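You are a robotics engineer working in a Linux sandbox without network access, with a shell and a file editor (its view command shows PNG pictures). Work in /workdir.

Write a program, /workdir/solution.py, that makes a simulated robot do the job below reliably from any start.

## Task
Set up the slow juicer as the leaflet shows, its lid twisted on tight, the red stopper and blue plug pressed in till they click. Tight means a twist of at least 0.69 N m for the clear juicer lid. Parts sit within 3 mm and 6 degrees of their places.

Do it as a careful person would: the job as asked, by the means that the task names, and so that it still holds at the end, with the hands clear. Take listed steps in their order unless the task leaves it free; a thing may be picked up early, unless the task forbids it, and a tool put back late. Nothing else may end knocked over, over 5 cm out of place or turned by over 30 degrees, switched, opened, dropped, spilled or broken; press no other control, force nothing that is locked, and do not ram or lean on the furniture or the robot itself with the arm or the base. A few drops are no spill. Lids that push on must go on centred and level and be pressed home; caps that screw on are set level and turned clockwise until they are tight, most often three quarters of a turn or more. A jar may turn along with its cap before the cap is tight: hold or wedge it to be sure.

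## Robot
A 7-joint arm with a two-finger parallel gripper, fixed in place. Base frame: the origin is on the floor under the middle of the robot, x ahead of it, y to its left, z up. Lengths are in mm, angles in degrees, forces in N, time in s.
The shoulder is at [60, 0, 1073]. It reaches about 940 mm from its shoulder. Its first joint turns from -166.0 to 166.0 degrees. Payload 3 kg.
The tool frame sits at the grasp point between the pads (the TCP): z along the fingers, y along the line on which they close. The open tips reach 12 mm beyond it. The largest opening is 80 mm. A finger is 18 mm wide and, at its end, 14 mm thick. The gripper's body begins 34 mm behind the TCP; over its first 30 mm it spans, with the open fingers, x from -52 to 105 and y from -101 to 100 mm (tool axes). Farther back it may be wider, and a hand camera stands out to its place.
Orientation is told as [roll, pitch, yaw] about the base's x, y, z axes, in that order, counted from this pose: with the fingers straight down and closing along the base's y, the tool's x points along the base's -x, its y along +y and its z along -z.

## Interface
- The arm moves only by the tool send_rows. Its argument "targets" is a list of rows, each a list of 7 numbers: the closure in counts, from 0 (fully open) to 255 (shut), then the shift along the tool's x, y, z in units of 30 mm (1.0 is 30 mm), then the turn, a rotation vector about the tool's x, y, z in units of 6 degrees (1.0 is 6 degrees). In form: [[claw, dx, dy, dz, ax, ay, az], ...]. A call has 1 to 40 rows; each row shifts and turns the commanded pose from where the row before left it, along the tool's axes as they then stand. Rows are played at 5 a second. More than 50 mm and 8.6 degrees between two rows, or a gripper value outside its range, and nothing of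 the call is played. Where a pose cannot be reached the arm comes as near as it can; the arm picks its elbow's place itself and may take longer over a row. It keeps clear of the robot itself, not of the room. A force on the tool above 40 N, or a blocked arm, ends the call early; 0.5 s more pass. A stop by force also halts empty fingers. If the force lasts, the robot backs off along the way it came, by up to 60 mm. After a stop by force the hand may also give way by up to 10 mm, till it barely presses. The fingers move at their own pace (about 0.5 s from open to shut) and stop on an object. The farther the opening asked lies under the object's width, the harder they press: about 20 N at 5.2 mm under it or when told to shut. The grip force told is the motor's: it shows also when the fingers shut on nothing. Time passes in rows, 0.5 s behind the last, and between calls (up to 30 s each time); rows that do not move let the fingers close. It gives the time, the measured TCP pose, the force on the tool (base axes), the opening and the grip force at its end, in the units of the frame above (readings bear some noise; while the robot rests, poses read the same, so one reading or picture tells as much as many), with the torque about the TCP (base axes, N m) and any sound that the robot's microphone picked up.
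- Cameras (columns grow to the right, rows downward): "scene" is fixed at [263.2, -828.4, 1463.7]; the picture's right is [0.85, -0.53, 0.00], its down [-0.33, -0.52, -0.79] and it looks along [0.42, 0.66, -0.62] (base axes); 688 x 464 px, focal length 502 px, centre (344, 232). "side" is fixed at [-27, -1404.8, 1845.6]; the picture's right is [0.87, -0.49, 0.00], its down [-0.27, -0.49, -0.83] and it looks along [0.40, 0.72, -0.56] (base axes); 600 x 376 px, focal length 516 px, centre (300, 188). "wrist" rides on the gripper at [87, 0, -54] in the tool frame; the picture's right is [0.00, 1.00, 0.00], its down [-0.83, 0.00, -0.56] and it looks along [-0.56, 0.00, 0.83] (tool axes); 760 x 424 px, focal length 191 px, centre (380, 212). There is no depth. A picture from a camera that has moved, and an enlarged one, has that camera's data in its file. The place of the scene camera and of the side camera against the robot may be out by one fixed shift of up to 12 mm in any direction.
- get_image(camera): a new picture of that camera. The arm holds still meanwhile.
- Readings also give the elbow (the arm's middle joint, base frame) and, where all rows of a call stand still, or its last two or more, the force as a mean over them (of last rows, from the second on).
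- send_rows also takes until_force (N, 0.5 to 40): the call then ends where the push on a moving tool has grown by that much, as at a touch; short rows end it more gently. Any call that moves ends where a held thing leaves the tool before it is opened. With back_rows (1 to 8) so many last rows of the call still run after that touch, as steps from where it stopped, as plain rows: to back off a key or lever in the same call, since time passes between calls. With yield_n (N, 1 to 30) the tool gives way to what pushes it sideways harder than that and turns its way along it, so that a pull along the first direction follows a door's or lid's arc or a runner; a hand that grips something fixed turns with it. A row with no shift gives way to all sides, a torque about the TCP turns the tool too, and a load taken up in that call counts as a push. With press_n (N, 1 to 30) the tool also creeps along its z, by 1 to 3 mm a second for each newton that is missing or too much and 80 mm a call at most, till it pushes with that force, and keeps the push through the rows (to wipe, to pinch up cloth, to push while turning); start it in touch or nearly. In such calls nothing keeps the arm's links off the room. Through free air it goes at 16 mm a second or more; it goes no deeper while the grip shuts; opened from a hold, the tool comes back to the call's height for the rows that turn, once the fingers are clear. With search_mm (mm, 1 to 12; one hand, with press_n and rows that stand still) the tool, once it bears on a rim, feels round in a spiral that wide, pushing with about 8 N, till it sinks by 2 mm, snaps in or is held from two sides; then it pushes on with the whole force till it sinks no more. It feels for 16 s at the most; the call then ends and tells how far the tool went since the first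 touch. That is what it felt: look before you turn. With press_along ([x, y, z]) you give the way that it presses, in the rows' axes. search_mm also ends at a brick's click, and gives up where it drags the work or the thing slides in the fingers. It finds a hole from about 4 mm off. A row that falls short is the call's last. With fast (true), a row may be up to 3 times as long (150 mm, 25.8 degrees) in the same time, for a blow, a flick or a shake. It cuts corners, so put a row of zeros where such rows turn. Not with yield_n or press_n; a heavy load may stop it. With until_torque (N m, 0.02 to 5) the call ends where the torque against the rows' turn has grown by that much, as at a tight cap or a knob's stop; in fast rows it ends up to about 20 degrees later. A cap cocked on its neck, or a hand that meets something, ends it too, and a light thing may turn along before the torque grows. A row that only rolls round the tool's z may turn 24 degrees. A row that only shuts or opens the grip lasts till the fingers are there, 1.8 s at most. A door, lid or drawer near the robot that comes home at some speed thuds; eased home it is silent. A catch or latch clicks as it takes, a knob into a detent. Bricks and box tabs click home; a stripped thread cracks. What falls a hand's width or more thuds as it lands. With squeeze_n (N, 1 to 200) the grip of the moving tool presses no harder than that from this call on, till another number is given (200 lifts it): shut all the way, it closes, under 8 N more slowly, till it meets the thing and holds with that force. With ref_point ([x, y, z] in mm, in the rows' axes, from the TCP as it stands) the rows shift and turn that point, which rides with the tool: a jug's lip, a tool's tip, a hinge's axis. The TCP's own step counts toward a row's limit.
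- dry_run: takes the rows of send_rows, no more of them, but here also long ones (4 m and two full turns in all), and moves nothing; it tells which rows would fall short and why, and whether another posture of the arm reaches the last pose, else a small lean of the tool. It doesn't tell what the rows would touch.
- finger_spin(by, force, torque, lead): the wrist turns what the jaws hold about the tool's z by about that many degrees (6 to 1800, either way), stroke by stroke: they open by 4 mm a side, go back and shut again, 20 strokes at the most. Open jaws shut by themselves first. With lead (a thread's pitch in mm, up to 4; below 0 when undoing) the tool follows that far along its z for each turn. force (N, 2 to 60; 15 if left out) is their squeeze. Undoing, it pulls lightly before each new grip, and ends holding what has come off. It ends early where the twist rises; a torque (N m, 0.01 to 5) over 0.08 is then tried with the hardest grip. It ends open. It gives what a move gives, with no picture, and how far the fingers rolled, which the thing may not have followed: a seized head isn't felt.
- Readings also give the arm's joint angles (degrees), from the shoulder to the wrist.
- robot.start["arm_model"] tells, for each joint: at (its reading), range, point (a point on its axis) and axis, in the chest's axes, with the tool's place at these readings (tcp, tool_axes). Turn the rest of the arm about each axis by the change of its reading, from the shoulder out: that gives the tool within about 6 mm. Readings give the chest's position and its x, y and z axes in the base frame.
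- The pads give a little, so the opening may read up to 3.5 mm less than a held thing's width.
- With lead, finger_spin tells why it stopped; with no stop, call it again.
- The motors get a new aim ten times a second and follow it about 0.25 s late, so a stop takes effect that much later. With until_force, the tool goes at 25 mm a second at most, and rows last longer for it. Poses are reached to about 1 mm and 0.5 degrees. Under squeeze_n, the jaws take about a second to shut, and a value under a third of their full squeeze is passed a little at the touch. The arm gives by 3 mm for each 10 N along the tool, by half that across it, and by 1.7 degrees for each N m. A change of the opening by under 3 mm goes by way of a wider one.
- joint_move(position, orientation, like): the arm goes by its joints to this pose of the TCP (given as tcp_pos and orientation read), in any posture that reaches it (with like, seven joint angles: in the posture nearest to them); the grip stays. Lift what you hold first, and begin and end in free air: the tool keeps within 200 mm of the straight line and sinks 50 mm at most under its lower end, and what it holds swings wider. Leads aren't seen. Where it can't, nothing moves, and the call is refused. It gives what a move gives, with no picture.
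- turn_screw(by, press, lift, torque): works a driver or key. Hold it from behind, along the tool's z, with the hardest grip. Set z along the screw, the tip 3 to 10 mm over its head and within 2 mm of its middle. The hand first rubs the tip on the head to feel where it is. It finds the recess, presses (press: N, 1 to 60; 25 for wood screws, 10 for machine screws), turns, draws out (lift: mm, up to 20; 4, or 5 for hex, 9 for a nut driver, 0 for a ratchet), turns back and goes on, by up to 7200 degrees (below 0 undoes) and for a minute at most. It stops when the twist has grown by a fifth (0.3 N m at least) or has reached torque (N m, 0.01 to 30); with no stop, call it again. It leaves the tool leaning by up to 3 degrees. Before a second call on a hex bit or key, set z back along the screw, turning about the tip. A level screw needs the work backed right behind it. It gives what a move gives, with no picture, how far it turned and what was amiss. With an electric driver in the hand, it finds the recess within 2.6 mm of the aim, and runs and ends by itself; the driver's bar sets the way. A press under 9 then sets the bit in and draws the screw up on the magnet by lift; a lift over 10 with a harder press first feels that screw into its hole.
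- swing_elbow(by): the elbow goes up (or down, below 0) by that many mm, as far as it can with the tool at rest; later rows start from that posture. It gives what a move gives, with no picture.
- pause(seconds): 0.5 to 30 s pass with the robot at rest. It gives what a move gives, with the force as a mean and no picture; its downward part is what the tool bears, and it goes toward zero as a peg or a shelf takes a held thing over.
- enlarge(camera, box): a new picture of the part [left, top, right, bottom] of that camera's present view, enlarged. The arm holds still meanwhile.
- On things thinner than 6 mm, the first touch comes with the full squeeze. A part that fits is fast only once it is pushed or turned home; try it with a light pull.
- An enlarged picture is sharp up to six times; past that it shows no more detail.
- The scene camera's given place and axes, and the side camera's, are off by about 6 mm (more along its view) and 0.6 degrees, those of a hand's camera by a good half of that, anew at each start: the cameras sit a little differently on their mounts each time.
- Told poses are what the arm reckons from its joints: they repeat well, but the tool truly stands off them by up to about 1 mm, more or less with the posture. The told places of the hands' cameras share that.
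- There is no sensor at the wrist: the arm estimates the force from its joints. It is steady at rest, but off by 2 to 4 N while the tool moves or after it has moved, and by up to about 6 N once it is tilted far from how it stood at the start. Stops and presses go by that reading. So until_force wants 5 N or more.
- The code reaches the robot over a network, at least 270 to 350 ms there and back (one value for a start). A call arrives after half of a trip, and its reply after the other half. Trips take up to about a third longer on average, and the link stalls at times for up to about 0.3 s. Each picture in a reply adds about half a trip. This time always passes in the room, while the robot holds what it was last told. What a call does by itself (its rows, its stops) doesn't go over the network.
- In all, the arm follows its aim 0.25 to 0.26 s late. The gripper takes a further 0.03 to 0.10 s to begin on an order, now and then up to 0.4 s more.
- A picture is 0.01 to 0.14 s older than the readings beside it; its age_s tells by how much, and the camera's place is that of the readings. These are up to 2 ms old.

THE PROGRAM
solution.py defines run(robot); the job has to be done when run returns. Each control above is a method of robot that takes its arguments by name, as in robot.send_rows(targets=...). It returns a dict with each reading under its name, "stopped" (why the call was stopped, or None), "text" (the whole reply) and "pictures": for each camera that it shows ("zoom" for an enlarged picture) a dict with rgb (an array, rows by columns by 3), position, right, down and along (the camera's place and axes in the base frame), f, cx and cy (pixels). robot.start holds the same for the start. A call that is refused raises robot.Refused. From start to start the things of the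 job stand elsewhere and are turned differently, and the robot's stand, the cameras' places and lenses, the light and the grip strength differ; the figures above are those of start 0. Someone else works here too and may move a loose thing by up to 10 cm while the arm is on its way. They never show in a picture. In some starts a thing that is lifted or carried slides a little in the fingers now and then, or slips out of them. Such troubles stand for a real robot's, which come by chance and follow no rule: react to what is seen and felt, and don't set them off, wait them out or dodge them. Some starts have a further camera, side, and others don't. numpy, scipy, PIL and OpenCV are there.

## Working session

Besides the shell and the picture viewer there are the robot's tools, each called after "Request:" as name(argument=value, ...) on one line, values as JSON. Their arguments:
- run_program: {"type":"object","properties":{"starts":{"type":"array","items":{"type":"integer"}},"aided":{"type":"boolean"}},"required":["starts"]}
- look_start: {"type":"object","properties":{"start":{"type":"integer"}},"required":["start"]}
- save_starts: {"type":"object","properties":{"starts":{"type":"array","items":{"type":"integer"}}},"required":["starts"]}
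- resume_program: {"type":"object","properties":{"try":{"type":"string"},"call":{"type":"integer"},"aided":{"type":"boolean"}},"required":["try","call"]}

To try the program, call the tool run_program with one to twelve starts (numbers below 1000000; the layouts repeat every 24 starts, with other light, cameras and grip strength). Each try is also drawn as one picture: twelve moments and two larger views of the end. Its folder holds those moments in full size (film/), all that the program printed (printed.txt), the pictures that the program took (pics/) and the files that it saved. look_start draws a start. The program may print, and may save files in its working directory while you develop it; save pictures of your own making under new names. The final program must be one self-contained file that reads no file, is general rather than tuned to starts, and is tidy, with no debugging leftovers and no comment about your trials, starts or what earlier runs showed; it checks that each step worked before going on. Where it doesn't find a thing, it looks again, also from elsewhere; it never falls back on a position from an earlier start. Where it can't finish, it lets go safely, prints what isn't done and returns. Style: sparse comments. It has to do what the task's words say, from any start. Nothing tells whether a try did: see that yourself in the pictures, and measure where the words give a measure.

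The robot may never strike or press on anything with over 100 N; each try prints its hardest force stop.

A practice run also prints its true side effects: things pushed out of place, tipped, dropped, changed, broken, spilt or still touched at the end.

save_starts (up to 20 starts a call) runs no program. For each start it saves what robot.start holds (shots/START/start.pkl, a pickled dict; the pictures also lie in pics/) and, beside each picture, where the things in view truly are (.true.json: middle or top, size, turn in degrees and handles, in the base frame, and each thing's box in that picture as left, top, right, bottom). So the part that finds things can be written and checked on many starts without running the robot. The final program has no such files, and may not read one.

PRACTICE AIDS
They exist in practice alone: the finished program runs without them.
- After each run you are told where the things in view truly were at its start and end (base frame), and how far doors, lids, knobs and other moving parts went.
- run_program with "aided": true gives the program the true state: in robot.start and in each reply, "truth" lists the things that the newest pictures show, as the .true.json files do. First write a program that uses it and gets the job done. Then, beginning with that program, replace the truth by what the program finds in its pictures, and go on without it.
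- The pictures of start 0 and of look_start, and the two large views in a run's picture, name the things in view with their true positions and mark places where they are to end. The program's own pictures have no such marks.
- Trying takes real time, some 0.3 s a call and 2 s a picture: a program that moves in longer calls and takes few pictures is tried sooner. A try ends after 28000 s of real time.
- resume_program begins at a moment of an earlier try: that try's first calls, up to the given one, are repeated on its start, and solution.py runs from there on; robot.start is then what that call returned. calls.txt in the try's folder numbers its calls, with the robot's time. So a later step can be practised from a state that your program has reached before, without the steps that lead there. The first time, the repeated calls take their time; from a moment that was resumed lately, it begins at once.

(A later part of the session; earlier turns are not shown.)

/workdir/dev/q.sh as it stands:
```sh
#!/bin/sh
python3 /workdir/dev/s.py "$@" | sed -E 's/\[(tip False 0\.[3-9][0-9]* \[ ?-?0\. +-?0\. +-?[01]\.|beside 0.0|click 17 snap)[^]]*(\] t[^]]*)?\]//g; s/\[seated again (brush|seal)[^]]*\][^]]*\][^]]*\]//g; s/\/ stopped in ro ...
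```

Request:
run_program(starts=[48,49,50,51,52,53,54,55,56,57,58,59])

```text
start 48: the program ran to its end; ended at 684 s after 304 calls; force stops 0; side effects: none; picture: runs/039_start48/film.png
truly, at the start (base frame, mm): clear juice beaker middle [593.0, 52.0, 791.0], turned -90.0 degrees; black pulp beaker middle [660.0, -509.0, 786.0], turned 139.0 degrees; green froth sieve middle [555.0, -488.0, 776.0], turned 4.0 degrees; clear juicing drum middle [818.0, 229.0, 790.0], turned 156.0 degrees; yellow shaft seal middle [634.0, -36.0, 768.0], turned 158.0 degrees; white wiper frame middle [609.0, 342.0, 794.0], turned -111.0 degrees; gold strainer basket middle [572.0, 180.0, 800.0], turned 136.0 degrees; brown auger middle [589.0, -216.0, 805.0], turned -163.0 degrees; red hopper middle [777.0, -459.0, 783.0], turned -60.0 degrees; black pusher middle [598.0, -371.0, 801.0], turned 12.0 degrees; orange cleaning brush middle [588.0, -140.0, 818.0], turned -90.0 degrees; clear juicer lid middle [751.0, -285.0, 810.0], turned -4.0 degrees; red spout stopper middle [502.0, 41.0, 762.0], turned 159.0 degrees; blue pulp plug middle [552.0, -101.0, 774.0], turned 124.0 degrees
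truly, at the end (base frame, mm): clear juice beaker middle [748.0, 31.0, 799.0], turned 0.0 degrees; black pulp beaker middle [748.0, -171.0, 799.0], turned -93.0 degrees; green froth sieve middle [749.0, 31.0, 824.0], turned -86.0 degrees; clear juicing drum middle [748.0, -68.0, 870.0], turned -92.0 degrees; yellow shaft seal middle [748.0, -70.0, 854.0], turned 179.0 degrees; white wiper frame middle [748.0, -69.0, 880.0], turned -93.0 degrees; gold strainer basket middle [748.0, -70.0, 886.0], turned -45.0 degrees; brown auger middle [748.0, -70.0, 903.0], turned -24.0 degrees; red hopper middle [748.0, -70.0, 991.0], turned -77.0 degrees; black pusher middle [749.0, -70.0, 989.0], turned -126.0 degrees; orange cleaning brush middle [694.0, -138.0, 826.0], turned -140.0 degrees; clear juicer lid middle [748.0, -69.0, 936.0], turned 174.0 degrees; red spout stopper middle [751.0, 19.0, 888.0], turned -160.0 degrees; blue pulp plug middle [745.0, -155.0, 889.0], turned 131.0 degrees; juicer motor base middle [748.0, -70.0, 820.0], turned -90.0 degrees; beige prep board middle [688.0, -70.0, 767.0], turned -90.0 degrees
The juicer is set up.

start 49: the program ran to its end; ended at 945 s after 374 calls; force stops 0; side effects: none; picture: runs/039_start49/film.png
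truly, at the start (base frame, mm): clear juice beaker middle [134.0, 365.0, 787.0], turned -120.0 degrees; black pulp beaker middle [523.0, 165.0, 779.0], turned -134.0 degrees; green froth sieve middle [373.0, 302.0, 776.0], turned 166.0 degrees; clear juicing drum middle [91.0, 863.0, 790.0], turned -64.0 degrees; yellow shaft seal middle [112.0, 474.0, 768.0], turned 102.0 degrees; white wiper frame middle [-144.0, 752.0, 794.0], turned 39.0 degrees; gold strainer basket middle [-4.0, 644.0, 800.0], turned -45.0 degrees; brown auger middle [257.0, 284.0, 805.0], turned 153.0 degrees; red hopper middle [555.0, 299.0, 783.0], turned 172.0 degrees; black pusher middle [395.0, 205.0, 801.0], turned -152.0 degrees; orange cleaning brush middle [197.0, 423.0, 818.0], turned -45.0 degrees; clear juicer lid middle [443.0, 445.0, 810.0], turned -45.0 degrees; red spout stopper middle [383.0, 595.0, 774.0], turned 120.0 degrees; blue pulp plug middle [311.0, 673.0, 774.0], turned -47.0 degrees
truly, at the end (base frame, mm): clear juice beaker middle [189.0, 657.0, 799.0], turned -52.0 degrees; black pulp beaker middle [332.0, 514.0, 799.0], turned -174.0 degrees; green froth sieve middle [189.0, 657.0, 824.0], turned -64.0 degrees; clear juicing drum middle [259.0, 587.0, 870.0], turned -48.0 degrees; yellow shaft seal middle [260.0, 586.0, 854.0], turned -179.0 degrees; white wiper frame middle [260.0, 585.0, 880.0], turned -47.0 degrees; gold strainer basket middle [260.0, 586.0, 886.0], turned 34.0 degrees; brown auger middle [260.0, 586.0, 903.0], turned -99.0 degrees; red hopper middle [260.0, 586.0, 991.0], turned 104.0 degrees; black pusher middle [260.0, 585.0, 989.0], turned -160.0 degrees; orange cleaning brush middle [270.0, 499.0, 826.0], turned -85.0 degrees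; clear juicer lid middle [260.0, 586.0, 936.0], turned -128.0 degrees; red spout stopper middle [201.0, 651.0, 888.0], turned 37.0 degrees; blue pulp plug middle [317.0, 522.0, 888.0], turned -111.0 degrees; juicer motor base middle [260.0, 585.0, 820.0], turned -45.0 degrees; beige prep board middle [218.0, 543.0, 767.0], turned -45.0 degrees
The juicer is set up.

start 50: the program ran to its end; ended at 749 s after 326 calls; force stops 1, the hardest at 40 N; side effects: none; picture: runs/039_start50/film.png
truly, at the start (base frame, mm): clear juice beaker middle [419.0, 279.0, 791.0], turned -19.0 degrees; black pulp beaker middle [786.0, -119.0, 779.0], turned -30.0 degrees; green froth sieve middle [691.0, -76.0, 776.0], turned -7.0 degrees; clear juicing drum middle [472.0, 644.0, 786.0], turned 159.0 degrees; yellow shaft seal middle [174.0, 404.0, 763.0], turned 71.0 degrees; white wiper frame middle [223.0, 572.0, 794.0], turned -75.0 degrees; gold strainer basket middle [334.0, 421.0, 800.0], turned -24.0 degrees; brown auger middle [614.0, -12.0, 805.0], turned -139.0 degrees; red hopper middle [847.0, 91.0, 783.0], turned -45.0 degrees; black pusher middle [895.0, 0.0, 789.0], turned 48.0 degrees; orange cleaning brush middle [515.0, 175.0, 818.0], turned -45.0 degrees; clear juicer lid middle [756.0, 179.0, 810.0], turned -145.0 degrees; red spout stopper middle [753.0, 32.0, 774.0], turned -149.0 degrees; blue pulp plug middle [666.0, 445.0, 762.0], turned 149.0 degrees; juicer motor base middle [578.0, 338.0, 820.0], turned -45.0 degrees; beige prep board middle [536.0, 296.0, 767.0], turned -45.0 degrees
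truly, at the end (base frame, mm): clear juice beaker middle [507.0, 411.0, 799.0], turned 51.0 degrees; black pulp beaker middle [650.0, 266.0, 799.0], turned 150.0 degrees; green froth sieve middle [508.0, 411.0, 824.0], turned -177.0 degrees; clear juicing drum middle [578.0, 339.0, 870.0], turned -43.0 degrees; yellow shaft seal middle [579.0, 338.0, 854.0], turned -102.0 degrees; white wiper frame middle [580.0, 338.0, 880.0], turned -42.0 degrees; gold strainer basket middle [580.0, 338.0, 886.0], turned 169.0 degrees; brown auger middle [579.0, 338.0, 903.0], turned -95.0 degrees; red hopper middle [579.0, 338.0, 991.0], turned -56.0 degrees; black pusher middle [579.0, 337.0, 989.0], turned 168.0 degrees; orange cleaning brush middle [589.0, 251.0, 826.0], turned -95.0 degrees; clear juicer lid middle [579.0, 338.0, 936.0], turned 174.0 degrees; red spout stopper middle [515.0, 398.0, 888.0], turned -68.0 degrees; blue pulp plug middle [641.0, 279.0, 888.0], turned -81.0 degrees; juicer motor base middle [579.0, 338.0, 820.0], turned -45.0 degrees; beige prep board middle [536.0, 296.0, 767.0], turned -45.0 degrees
The juicer is set up.

start 51: the program ran to its end; ended at 772 s after 309 calls; force stops 0; side effects: none; picture: runs/039_start51/film.png
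truly, at the start (base frame, mm): clear juice beaker middle [418.0, 491.0, 791.0], turned -45.0 degrees; black pulp beaker middle [677.0, 146.0, 791.0], turned 120.0 degrees; green froth sieve middle [703.0, 283.0, 776.0], turned -170.0 degrees; clear juicing drum middle [469.0, 751.0, 790.0], turned 31.0 degrees; yellow shaft seal middle [361.0, 428.0, 763.0], turned 97.0 degrees; white wiper frame middle [215.0, 747.0, 790.0], turned 176.0 degrees; gold strainer basket middle [317.0, 524.0, 800.0], turned -126.0 degrees; brown auger middle [603.0, 313.0, 805.0], turned -45.0 degrees; red hopper middle [915.0, 229.0, 783.0], turned 124.0 degrees; black pusher middle [500.0, 308.0, 801.0], turned 33.0 degrees; orange cleaning brush middle [550.0, 352.0, 818.0], turned -45.0 degrees; clear juicer lid middle [796.0, 375.0, 810.0], turned -45.0 degrees; red spout stopper middle [595.0, 397.0, 774.0], turned -40.0 degrees; blue pulp plug middle [421.0, 390.0, 774.0], turned -161.0 degrees
truly, at the end (base frame, mm): clear juice beaker middle [542.0, 587.0, 799.0], turned 125.0 degrees; black pulp beaker middle [686.0, 443.0, 799.0], turned 120.0 degrees; green froth sieve middle [542.0, 587.0, 824.0], turned 140.0 degrees; clear juicing drum middle [613.0, 516.0, 870.0], turned -48.0 degrees; yellow shaft seal middle [614.0, 515.0, 854.0], turned -167.0 degrees; white wiper frame middle [613.0, 514.0, 880.0], turned 135.0 degrees; gold strainer basket middle [613.0, 515.0, 886.0], turned 54.0 degrees; brown auger middle [614.0, 514.0, 903.0], turned 79.0 degrees; red hopper middle [613.0, 515.0, 991.0], turned 114.0 degrees; black pusher middle [614.0, 515.0, 989.0], turned -108.0 degrees; orange cleaning brush middle [624.0, 428.0, 826.0], turned -65.0 degrees;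 clear juicer lid middle [613.0, 515.0, 936.0], turned -67.0 degrees; red spout stopper middle [554.0, 580.0, 888.0], turned 29.0 degrees; blue pulp plug middle [671.0, 452.0, 888.0], turned -75.0 degrees; juicer motor base middle [614.0, 515.0, 820.0], turned -45.0 degrees; beige prep board middle [571.0, 472.0, 767.0], turned -45.0 degrees
The juicer is set up.

start 52: the program ran to its end; ended at 739 s after 345 calls; force stops 0; side effects: none; picture: runs/039_start52/film.png
truly, at the start (base frame, mm): clear juice beaker middle [211.0, 356.0, 786.0], turned 54.0 degrees; black pulp beaker middle [779.0, -69.0, 779.0], turned -151.0 degrees; green froth sieve middle [535.0, 70.0, 776.0], turned 100.0 degrees; clear juicing drum middle [316.0, 689.0, 790.0], turned -98.0 degrees; yellow shaft seal middle [396.0, 354.0, 768.0], turned -21.0 degrees; white wiper frame middle [131.0, 538.0, 794.0], turned 114.0 degrees; gold strainer basket middle [296.0, 452.0, 800.0], turned 48.0 degrees; brown auger middle [543.0, 191.0, 805.0], turned 30.0 degrees; red hopper middle [851.0, 96.0, 783.0], turned 105.0 degrees; black pusher middle [704.0, 55.0, 801.0], turned -166.0 degrees; orange cleaning brush middle [479.0, 211.0, 818.0], turned -45.0 degrees; clear juicer lid middle [725.0, 233.0, 810.0], turned -45.0 degrees; red spout stopper middle [293.0, 349.0, 774.0], turned 76.0 degrees; blue pulp plug middle [472.0, 125.0, 774.0], turned 90.0 degrees
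truly, at the end (base frame, mm): clear juice beaker middle [472.0, 446.0, 799.0], turned 53.0 degrees; black pulp beaker middle [616.0, 302.0, 799.0], turned -151.0 degrees; green froth sieve middle [472.0, 447.0, 824.0], turned 132.0 degrees; clear juicing drum middle [542.0, 374.0, 870.0], turned -47.0 degrees; yellow shaft seal middle [543.0, 373.0, 854.0], turned 49.0 degrees; white wiper frame middle [544.0, 373.0, 880.0], turned 134.0 degrees; gold strainer basket middle [543.0, 374.0, 886.0], turned -43.0 degrees; brown auger middle [543.0, 373.0, 903.0], turned 14.0 degrees; red hopper middle [544.0, 373.0, 991.0], turned 85.0 degrees; black pusher middle [544.0, 373.0, 989.0], turned 55.0 degrees; orange cleaning brush middle [553.0, 287.0, 826.0], turned -84.0 degrees; clear juicer lid middle [543.0, 373.0, 936.0], turned -122.0 degrees; red spout stopper middle [483.0, 438.0, 888.0], turned -135.0 degrees; blue pulp plug middle [602.0, 311.0, 888.0], turned 158.0 degrees; juicer motor base middle [543.0, 373.0, 820.0], turned -45.0 degrees; beige prep board middle [501.0, 331.0, 767.0], turned -45.0 degrees
The juicer is set up.

start 53: the program ran to its end; ended at 675 s after 299 calls; force stops 0; side effects: none; picture: runs/039_start53/film.png
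truly, at the start (base frame, mm): clear juice beaker middle [418.0, 421.0, 791.0], turned -45.0 degrees; black pulp beaker middle [867.0, 54.0, 779.0], turned 83.0 degrees; green froth sieve middle [667.0, 179.0, 776.0], turned -45.0 degrees; clear juicing drum middle [511.0, 736.0, 787.0], turned 15.0 degrees; yellow shaft seal middle [594.0, 257.0, 768.0], turned 30.0 degrees; white wiper frame middle [211.0, 602.0, 794.0], turned -63.0 degrees; gold strainer basket middle [327.0, 472.0, 800.0], turned -54.0 degrees; brown auger middle [629.0, 105.0, 805.0], turned 171.0 degrees; red hopper middle [895.0, 211.0, 783.0], turned -114.0 degrees; black pusher middle [767.0, 115.0, 801.0], turned -94.0 degrees; orange cleaning brush middle [550.0, 281.0, 818.0], turned -45.0 degrees; clear juicer lid middle [796.0, 304.0, 810.0], turned -45.0 degrees; red spout stopper middle [436.0, 536.0, 774.0], turned -158.0 degrees; blue pulp plug middle [718.0, 240.0, 774.0], turned -112.0 degrees; juicer motor base middle [614.0, 444.0, 820.0], turned -45.0 degrees; beige prep board middle [571.0, 402.0, 767.0], turned -45.0 degrees
truly, at the end (base frame, mm): clear juice beaker middle [542.0, 516.0, 799.0], turned 124.0 degrees; black pulp beaker middle [687.0, 372.0, 799.0], turned -137.0 degrees; green froth sieve middle [542.0, 516.0, 824.0], turned 35.0 degrees; clear juicing drum middle [613.0, 445.0, 870.0], turned -47.0 degrees; yellow shaft seal middle [614.0, 444.0, 854.0], turned -81.0 degrees; white wiper frame middle [614.0, 445.0, 880.0], turned 133.0 degrees; gold strainer basket middle [613.0, 444.0, 886.0], turned 124.0 degrees; brown auger middle [613.0, 444.0, 903.0], turned 136.0 degrees; red hopper middle [613.0, 445.0, 991.0], turned -134.0 degrees;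 black pusher middle [613.0, 445.0, 989.0], turned -55.0 degrees; orange cleaning brush middle [623.0, 358.0, 826.0], turned -65.0 degrees; clear juicer lid middle [613.0, 444.0, 936.0], turned -167.0 degrees; red spout stopper middle [554.0, 509.0, 888.0], turned 139.0 degrees; blue pulp plug middle [671.0, 381.0, 888.0], turned -35.0 degrees; juicer motor base middle [614.0, 444.0, 820.0], turned -45.0 degrees; beige prep board middle [571.0, 402.0, 767.0], turned -45.0 degrees
The juicer is set up.

start 54: the program ran to its end; ended at 807 s after 327 calls; force stops 0; side effects: none; picture: runs/039_start54/film.png
truly, at the start (base frame, mm): clear juice beaker middle [286.0, 610.0, 791.0], turned 106.0 degrees; black pulp beaker middle [694.0, -30.0, 791.0], turned 48.0 degrees; green froth sieve middle [917.0, 22.0, 764.0], turned 132.0 degrees; clear juicing drum middle [450.0, 674.0, 790.0], turned 41.0 degrees; yellow shaft seal middle [648.0, 98.0, 768.0], turned -111.0 degrees; white wiper frame middle [204.0, 491.0, 794.0], turned -134.0 degrees; gold strainer basket middle [350.0, 432.0, 800.0], turned -45.0 degrees; brown auger middle [583.0, 161.0, 805.0], turned 153.0 degrees; red hopper middle [882.0, 126.0, 783.0], turned -45.0 degrees; black pusher middle [800.0, 8.0, 801.0], turned 118.0 degrees; orange cleaning brush middle [550.0, 211.0, 818.0], turned -45.0 degrees; clear juicer lid middle [740.0, 177.0, 810.0], turned -47.0 degrees; red spout stopper middle [402.0, 277.0, 774.0], turned 35.0 degrees; blue pulp plug middle [619.0, 232.0, 774.0], turned -155.0 degrees; juicer motor base middle [614.0, 373.0, 820.0], turned -45.0 degrees; beige prep board middle [571.0, 331.0, 767.0], turned -45.0 degrees
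truly, at the end (base frame, mm): clear juice beaker middle [542.0, 445.0, 799.0], turned -35.0 degrees; black pulp beaker middle [685.0, 302.0, 799.0], turned 39.0 degrees; green froth sieve middle [542.0, 446.0, 824.0], turned 102.0 degrees; clear juicing drum middle [613.0, 374.0, 870.0], turned -45.0 degrees; yellow shaft seal middle [614.0, 373.0, 854.0], turned -171.0 degrees; white wiper frame middle [614.0, 372.0, 880.0], turned 136.0 degrees; gold strainer basket middle [614.0, 372.0, 886.0], turned 147.0 degrees; brown auger middle [614.0, 373.0, 903.0], turned -95.0 degrees; red hopper middle [614.0, 374.0, 991.0], turned -107.0 degrees; black pusher middle [614.0, 374.0, 989.0], turned 137.0 degrees; orange cleaning brush middle [624.0, 287.0, 826.0], turned -55.0 degrees; clear juicer lid middle [613.0, 373.0, 936.0], turned -136.0 degrees; red spout stopper middle [551.0, 436.0, 888.0], turned 136.0 degrees; blue pulp plug middle [674.0, 313.0, 888.0], turned -86.0 degrees; juicer motor base middle [614.0, 373.0, 820.0], turned -45.0 degrees; beige prep board middle [571.0, 331.0, 767.0], turned -45.0 degrees
The juicer is set up.

start 55: the program ran to its end; ended at 725 s after 320 calls; force stops 0; side effects: none; picture: runs/039_start55/film.png
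truly, at the start (base frame, mm): clear juice beaker middle [619.0, 479.0, 786.0], turned -33.0 degrees; black pulp beaker middle [901.0, -72.0, 779.0], turned -4.0 degrees; green froth sieve middle [571.0, 22.0, 776.0], turned 45.0 degrees; clear juicing drum middle [388.0, 583.0, 790.0], turned -148.0 degrees; yellow shaft seal middle [430.0, 181.0, 768.0], turned -103.0 degrees; white wiper frame middle [186.0, 486.0, 792.0], turned 95.0 degrees; gold strainer basket middle [310.0, 350.0, 800.0], turned 159.0 degrees; brown auger middle [721.0, -57.0, 805.0], turned 22.0 degrees; red hopper middle [813.0, -8.0, 783.0], turned 138.0 degrees; black pusher middle [928.0, 82.0, 801.0], turned 49.0 degrees; orange cleaning brush middle [550.0, 140.0, 818.0], turned -45.0 degrees; clear juicer lid middle [796.0, 163.0, 810.0], turned -45.0 degrees; red spout stopper middle [706.0, 124.0, 774.0], turned 162.0 degrees; blue pulp plug middle [681.0, 388.0, 774.0], turned -17.0 degrees
truly, at the end (base frame, mm): clear juice beaker middle [542.0, 375.0, 799.0], turned -132.0 degrees; black pulp beaker middle [686.0, 231.0, 799.0], turned 166.0 degrees; green froth sieve middle [542.0, 374.0, 824.0], turned 165.0 degrees; clear juicing drum middle [613.0, 304.0, 870.0], turned -47.0 degrees; yellow shaft seal middle [614.0, 303.0, 854.0], turned 95.0 degrees; white wiper frame middle [613.0, 303.0, 880.0], turned 134.0 degrees; gold strainer basket middle [614.0, 303.0, 886.0], turned -53.0 degrees; brown auger middle [614.0, 303.0, 903.0], turned 142.0 degrees; red hopper middle [614.0, 303.0, 991.0], turned -141.0 degrees; black pusher middle [614.0, 304.0, 989.0], turned 140.0 degrees; orange cleaning brush middle [624.0, 216.0, 826.0], turned -95.0 degrees; clear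 juicer lid middle [613.0, 303.0, 936.0], turned 83.0 degrees; red spout stopper middle [553.0, 367.0, 888.0], turned -120.0 degrees; blue pulp plug middle [672.0, 241.0, 888.0], turned -71.0 degrees; juicer motor base middle [614.0, 303.0, 820.0], turned -45.0 degrees; beige prep board middle [571.0, 260.0, 767.0], turned -45.0 degrees
The juicer is set up.

start 56: the program ran to its end; ended at 728 s after 320 calls; force stops 0; side effects: none; picture: runs/039_start56/film.png
truly, at the start (base frame, mm): clear juice beaker middle [369.0, 310.0, 791.0], turned -172.0 degrees; black pulp beaker middle [590.0, 50.0, 787.0], turned -92.0 degrees; green froth sieve middle [699.0, 5.0, 776.0], turned 66.0 degrees; clear juicing drum middle [486.0, 618.0, 790.0], turned 19.0 degrees; yellow shaft seal middle [436.0, 392.0, 768.0], turned 8.0 degrees; white wiper frame middle [233.0, 479.0, 794.0], turned 125.0 degrees; gold strainer basket middle [350.0, 432.0, 800.0], turned -45.0 degrees; brown auger middle [475.0, 192.0, 805.0], turned 90.0 degrees; red hopper middle [891.0, 17.0, 777.0], turned -61.0 degrees; black pusher middle [557.0, 140.0, 801.0], turned -124.0 degrees; orange cleaning brush middle [550.0, 211.0, 818.0], turned -45.0 degrees; clear juicer lid middle [794.0, 199.0, 810.0], turned 50.0 degrees; red spout stopper middle [531.0, 248.0, 774.0], turned 50.0 degrees; blue pulp plug middle [527.0, 322.0, 774.0], turned 41.0 degrees
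truly, at the end (base frame, mm): clear juice beaker middle [543.0, 445.0, 799.0], turned -132.0 degrees; black pulp beaker middle [686.0, 302.0, 799.0], turned -145.0 degrees; green froth sieve middle [543.0, 445.0, 824.0], turned -94.0 degrees; clear juicing drum middle [613.0, 374.0, 870.0], turned -44.0 degrees; yellow shaft seal middle [614.0, 373.0, 854.0], turned 114.0 degrees; white wiper frame middle [614.0, 373.0, 880.0], turned -43.0 degrees; gold strainer basket middle [614.0, 372.0, 886.0], turned 148.0 degrees; brown auger middle [614.0, 373.0, 903.0], turned 130.0 degrees; red hopper middle [614.0, 374.0, 991.0], turned -89.0 degrees; black pusher middle [615.0, 374.0, 989.0], turned -64.0 degrees; orange cleaning brush middle [622.0, 288.0, 827.0], turned -55.0 degrees; clear juicer lid middle [614.0, 373.0, 936.0], turned -159.0 degrees; red spout stopper middle [550.0, 434.0, 888.0], turned 111.0 degrees; blue pulp plug middle [676.0, 314.0, 889.0], turned -162.0 degrees; juicer motor base middle [614.0, 373.0, 820.0], turned -45.0 degrees; beige prep board middle [571.0, 331.0, 767.0], turned -45.0 degrees
The juicer is set up.

start 57: the program ran to its end; ended at 676 s after 315 calls; force stops 0; side effects: none; picture: runs/039_start57/film.png
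truly, at the start (base frame, mm): clear juice beaker middle [332.0, 449.0, 791.0], turned -63.0 degrees; black pulp beaker middle [805.0, -29.0, 791.0], turned -88.0 degrees; green froth sieve middle [857.0, -124.0, 764.0], turned -155.0 degrees; clear juicing drum middle [492.0, 578.0, 790.0], turned -69.0 degrees; yellow shaft seal middle [502.0, 96.0, 768.0], turned -14.0 degrees; white wiper frame middle [192.0, 474.0, 794.0], turned 158.0 degrees; gold strainer basket middle [317.0, 317.0, 800.0], turned -131.0 degrees; brown auger middle [387.0, 206.0, 805.0], turned 156.0 degrees; red hopper middle [882.0, 55.0, 783.0], turned -45.0 degrees; black pusher middle [957.0, -8.0, 789.0], turned 34.0 degrees; orange cleaning brush middle [550.0, 140.0, 818.0], turned -45.0 degrees; clear juicer lid middle [796.0, 163.0, 810.0], turned -45.0 degrees; red spout stopper middle [415.0, 383.0, 774.0], turned 129.0 degrees; blue pulp plug middle [589.0, -23.0, 762.0], turned -65.0 degrees
truly, at the end (base frame, mm): clear juice beaker middle [542.0, 375.0, 799.0], turned -3.0 degrees; black pulp beaker middle [686.0, 231.0, 799.0], turned -58.0 degrees; green froth sieve middle [542.0, 376.0, 824.0], turned -154.0 degrees; clear juicing drum middle [613.0, 303.0, 870.0], turned -46.0 degrees; yellow shaft seal middle [614.0, 303.0, 854.0], turned -103.0 degrees; white wiper frame middle [614.0, 302.0, 880.0], turned 135.0 degrees; gold strainer basket middle [614.0, 302.0, 886.0], turned 140.0 degrees; brown auger middle [614.0, 302.0, 903.0], turned -107.0 degrees; red hopper middle [614.0, 302.0, 991.0], turned -135.0 degrees; black pusher middle [614.0, 303.0, 989.0], turned -16.0 degrees; orange cleaning brush middle [624.0, 216.0, 826.0], turned -55.0 degrees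; clear juicer lid middle [613.0, 303.0, 936.0], turned 135.0 degrees; red spout stopper middle [552.0, 366.0, 888.0], turned 48.0 degrees; blue pulp plug middle [673.0, 241.0, 889.0], turned 24.0 degrees; juicer motor base middle [614.0, 303.0, 820.0], turned -45.0 degrees; beige prep board middle [571.0, 260.0, 767.0], turned -45.0 degrees
The juicer is set up.

start 58: the program ran to its end; ended at 685 s after 314 calls; force stops 0; side effects: none; picture: runs/039_start58/film.png
truly, at the start (base frame, mm): clear juice beaker middle [559.0, 554.0, 784.0], turned -32.0 degrees; black pulp beaker middle [584.0, 25.0, 791.0], turned -19.0 degrees; green froth sieve middle [457.0, 137.0, 776.0], turned -115.0 degrees; clear juicing drum middle [407.0, 641.0, 790.0], turned -136.0 degrees; yellow shaft seal middle [510.0, 64.0, 762.0], turned -103.0 degrees; white wiper frame middle [350.0, 285.0, 794.0], turned 111.0 degrees; gold strainer basket middle [252.0, 404.0, 800.0], turned -16.0 degrees; brown auger middle [720.0, -25.0, 805.0], turned 43.0 degrees; red hopper middle [846.0, 25.0, 771.0], turned -132.0 degrees; black pusher middle [653.0, 124.0, 801.0], turned -16.0 degrees; orange cleaning brush middle [479.0, 211.0, 818.0], turned -45.0 degrees; clear juicer lid middle [725.0, 233.0, 810.0], turned -45.0 degrees; red spout stopper middle [346.0, 481.0, 774.0], turned 75.0 degrees; blue pulp plug middle [300.0, 516.0, 774.0], turned 108.0 degrees; juicer motor base middle [543.0, 373.0, 820.0], turned -45.0 degrees; beige prep board middle [501.0, 331.0, 767.0], turned -45.0 degrees
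truly, at the end (base frame, mm): clear juice beaker middle [472.0, 446.0, 799.0], turned -142.0 degrees; black pulp beaker middle [615.0, 302.0, 799.0], turned -39.0 degrees; green froth sieve middle [472.0, 446.0, 824.0], turned 41.0 degrees; clear juicing drum middle [542.0, 374.0, 870.0], turned -44.0 degrees; yellow shaft seal middle [543.0, 373.0, 854.0], turned -43.0 degrees; white wiper frame middle [544.0, 373.0, 880.0], turned -43.0 degrees; gold strainer basket middle [543.0, 372.0, 886.0], turned 75.0 degrees; brown auger middle [543.0, 373.0, 903.0], turned 24.0 degrees; red hopper middle [543.0, 374.0, 991.0], turned -152.0 degrees; black pusher middle [544.0, 374.0, 989.0], turned -25.0 degrees; orange cleaning brush middle [553.0, 287.0, 826.0], turned -95.0 degrees; clear juicer lid middle [543.0, 373.0, 936.0], turned 115.0 degrees; red spout stopper middle [480.0, 435.0, 888.0], turned 6.0 degrees; blue pulp plug middle [604.0, 314.0, 889.0], turned -152.0 degrees; juicer motor base middle [543.0, 373.0, 820.0], turned -45.0 degrees; beige prep board middle [501.0, 331.0, 767.0], turned -45.0 degrees
The juicer is set up.

start 59: the program ran to its end; ended at 1083 s after 479 calls; force stops 0; side effects: none; picture: runs/039_start59/film.png
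truly, at the start (base frame, mm): clear juice beaker middle [495.0, 41.0, 791.0], turned 142.0 degrees; black pulp beaker middle [557.0, -530.0, 779.0], turned -93.0 degrees; green froth sieve middle [500.0, -292.0, 776.0], turned -74.0 degrees; clear juicing drum middle [816.0, 254.0, 789.0], turned 42.0 degrees; yellow shaft seal middle [461.0, -63.0, 764.0], turned -102.0 degrees; white wiper frame middle [597.0, 318.0, 794.0], turned 32.0 degrees; gold strainer basket middle [604.0, 168.0, 800.0], turned -81.0 degrees; brown auger middle [595.0, -342.0, 805.0], turned 124.0 degrees; red hopper middle [675.0, -483.0, 783.0], turned 85.0 degrees; black pusher middle [771.0, -487.0, 801.0], turned -167.0 degrees; orange cleaning brush middle [538.0, -140.0, 818.0], turned -90.0 degrees; clear juicer lid middle [728.0, -298.0, 810.0], turned -90.0 degrees; red spout stopper middle [606.0, -94.0, 774.0], turned 173.0 degrees; blue pulp plug middle [478.0, -223.0, 774.0], turned -71.0 degrees
truly, at the end (base frame, mm): clear juice beaker middle [699.0, 32.0, 799.0], turned -159.0 degrees; black pulp beaker middle [698.0, -173.0, 799.0], turned -94.0 degrees; green froth sieve middle [700.0, 31.0, 824.0], turned 26.0 degrees; clear juicing drum middle [698.0, -68.0, 870.0], turned -92.0 degrees; yellow shaft seal middle [698.0, -70.0, 854.0], turned 124.0 degrees; white wiper frame middle [698.0, -69.0, 880.0], turned 88.0 degrees; gold strainer basket middle [698.0, -70.0, 886.0], turned 97.0 degrees; brown auger middle [698.0, -70.0, 903.0], turned -157.0 degrees; red hopper middle [698.0, -70.0, 991.0], turned 140.0 degrees; black pusher middle [697.0, -71.0, 989.0], turned -26.0 degrees; orange cleaning brush middle [477.0, 430.0, 756.0], turned -176.0 degrees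; clear juicer lid middle [698.0, -69.0, 936.0], turned 93.0 degrees; red spout stopper middle [701.0, 19.0, 888.0], turned -41.0 degrees; blue pulp plug middle [694.0, -155.0, 888.0], turned -178.0 degrees; tray divider middle [638.0, 691.0, 788.0], turned -90.0 degrees; tray divider middle [673.0, 691.0, 788.0], turned -90.0 degrees
Stopped, as the brush has shifted. Not done: brush.
```

```bash
cd /workdir/dev; ./q.sh 039 | cut -c1-1500
```

```text
039_start48 grip 32.7 juice pulp sieve drum stopp plug seal wiper strai auger [down (0, 0) [ 0.4 -0.1 15. ] t0.2 y0.2] [wiggle 36 0.24] lid [twist 0 True 93.9] hoppe pushe brush [tip False 0.49 [ 0. 0. -2.2] t0.0 y0.0] | The juicer is set up.
039_start49 grip 43.9 *auger *juice [TROUBLE the juice beaker is not where it was t 154.5] [locate juice beaker [None, 0.24, 0.39] [ 360.3 -285.1 29.3] t96.3 y-95.0] *pushe *juice [TROUBLE the juice beaker is not where it was t 243.4] [locate juice beaker [None, 0.09, 0.34] [ 225.8 -225.5 25.1] t84.2 y-84.9] *juice [TROUBLE the juice beaker is not where it was t 283.8] [locate juice beaker [None, 0.4] [ 66.7 -233.7 -0.8] t25.9 y-90.0] juice pulp sieve drum [TROUBLE the drum is not where it was t 439.2] [locate drum [None, 0.5] [-304.1 -14.3 -0.4] t0.0 y-16.7] drum stopp plug seal wiper strai auger [down (0, 0) [ 0.2 0.2 14.9] t0.3 y0.1] [wiggle 36 0.16] lid [twist 0 True 113.5] hoppe pushe brush | The juicer is set up.
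039_start50 grip 27.7 juice pulp sieve drum stopp [locate plug [0.01, None, None] [-13.6 138.9 -12. ] t0.1 y0.0] plug seal !399.1 stopped in row 25: the force on the tool passed its limit at 40 N (the readings are from a wiper strai auger [down (0, 0) [ 0.2 -0.3 14.5] t0.2 y0.0] [wiggle 36 -0.61] lid [TROUBLE the lid is not where it was t 546.5] [locate lid [None, 0.48] [225.7 -80.5 -0.1] t0.0 y0.0] lid [twist 0 False 113.9] [twist 1 True 2.4] hoppe pushe brush | The juicer is set up.
039_start51 grip 33.6 juice pulp sieve drum *auger stopp plug seal wiper strai auger lid [twist 0 True 112.6] hoppe [in hand 0.36 0.72 [0.8] tool [-2.3 2.6 3.7] [ 1.3 -2.2 -4.3] t3.5 y0.3 SLID] pushe brush | The juicer is set up.
039_start52 grip 45.9 juice [down (0, 0) [ 0. -0.1 4. ] t0.1 y-0.2] pulp sieve drum stopp plug seal wiper strai auger [TROUBLE the auger is not where it was t 459.3] [locate auger [None, 0.48] [ 181.4 -111.5 0.1] t0.3 y0.0] auger lid [twist 0 True 102.9] hoppe pushe brush !660.0 stopped in row 6: the held thing left the tool; the commanded pose is now the measured one [TROUBLE the brush is not in the fingers t 660.0] [locate brush [0.0, None, 0.0, 0.12] [ 76.3 -158. 1.3] t9.4 y136.2] [locate brush [0.47] [ 71.2 -160.2 0. ] t0.1 y0.0] brush [tip False 0.49 [-0. -0. -2.5] t0.0 y-0.0] | The juicer is set up.
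039_start53 grip 34.8 juice pulp sieve drum stopp plug seal wiper strai auger [down (0, 0) [-0.2 0.4 14.4] t0.1 y-0.2] [wiggle 36 0.6] lid [twist 0 True 95.9] hoppe [in hand 0.36 0.71 [0.8] tool [-3.1 1.4 2.6] [-0.4 -1.8 -3.8] t1.6 y0.1 SLID] pushe brush | The juicer is set up.
039_start54 grip 27.0 juice pulp sieve drum stopp *auger plug seal wiper strai auger [down (0, 0) [ 0. -0.6 14.6] t0.3 y0.0] [wiggle 36 -0.22] lid [twist 0 False 113.3] [twist 1 True 12.7] hoppe pushe brush | The juicer is set up.
039_start55 grip 35.8 juice pulp sieve drum stopp plug [click 17 1.8] [click 24 snap -0.3] seal wiper [locate strainer [None, 0.28, 0.28] [-237. -194.7 6.9] t17.9 y134.7] [locate strainer [None, 0.78] [-244.8 -175.5 0. ] t0.2 y0.0] strai auger [down (0, 0) [ 0.9 0.1 14.9] t0.1 y-0.1] [wiggle 36 1.34] lid [twist 0 True 96.8] hoppe pushe [seated again pusher [0.7 0.9] [ 1.2 0.4 -0.4] t0.0 y-0.0] brush [tip False 0.48 [-0. 0. -2.2] t0.0 y0.0] | The juicer is set up.
039_start56 grip 22.7 *plug juice pulp sieve drum stopp plug seal wiper strai auger [down (0, 0) [-0.3 0. 15. ] t0.2 y0.2] [wiggle 36 10.97] lid [twist 0 False 113.8] [twist 1 True 7.9] hoppe pushe brush | The juicer is set up.
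039_start57 grip 43.8 juice [down (0, 0) [ 0.3 -0.1 4.1] t0.2 y0.4] pulp sieve drum stopp plug seal wiper strai auger [down (0, 0) [ 0.5 -0.2 15.6] t0.1 y0.1] [wiggle 36 5.44] lid [twist 0 False 113.1] [twist 1 True 11.3] hoppe pushe [seated again pusher [1.4 0.9] [1.2 1.4 1.3] t0.5 y-0.0] brush | The juicer is set up.
039_start58 grip 26.8 juice pulp sieve drum stopp plug seal wiper strai auger [down (0, 0) [ 0.4 0.2 14.4] t0.1 y0.3] [wiggle 36 -0.65] lid [twist 0 False 113.8] [twist 1 True 6.4] hoppe pushe brush | The juicer is set up.
039_start59 grip 36.7 *brush [tip False 0.14 [-0. 0. -4.5] t0.0 y0.0] juice pulp sieve *stopp !289.9 stopped in row 31: the held thing left the tool; the commanded pose is now the measured on [TROUBLE the stopper is not in the fingers t 289.9] drum [down (0, 0) [-0.5 0. 3.1] t0.2 y-0.4] [locate stopper [None, 0.36, 0.39] [ 340.8 -178.9 -1.8] t14.9 y0.4] [locate stopper [None, 0.26, 0.59] [ 332. -177.2 9.2] t90.5 y174.0] stopp plug [seated again plug [1.2 1.2] [-3.4 2.5 2.1] t24.6 y-0.8] [locate plug [0.36] [ 86.4 4.7 120. ] t24.6 y-58.8] plug [seated again drum [0.9 1.2] [ 0.4 -0.4 -0.1] t0.0 y2.4] *seal seal wiper strai auger lid !695.1 stopped in row 3: the held thing left the tool; the commanded pose is now the measured one [TROUBLE the lid is not in the fingers t 695.1] [locate lid [None, 0.33, 0.14] [228.5 27.1 0. ] t0.0 y0.0] lid [twist 0 True 113.5] hoppe pushe [seated again pusher [0.7 0.8] [-1.6 0.2 0.1] t0.1 y0.0] brush [TROUBLE the brush has shifted t 854.7] *None [TROUBLE the hand cannot get at the brush t 861.8] [locate brush [0.0, 0.13, 0.64] [-487.5 -212.7 102.3] t173.8 y179.6] *None [TROUBLE the hand cannot get at the brush t 874.6] [locate brush [0.0, 0.24, 0.34] [-480.1 -213.2 98.7] t169.6 y179.3] *None [TROUBLE the hand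 cannot get at the brush t 883.8] [locate brush [0.0, 0.0, 0.43] [-488.7 -212.5 100.6] t171.0 y-179.6] *None [TROUBLE the hand cannot get at the brush t 893.3] [locate brush [0.0, 0.04, 0.44] [-490.8 -212.4 100. ] t168.5 y-179.4] *None [TROUB
```

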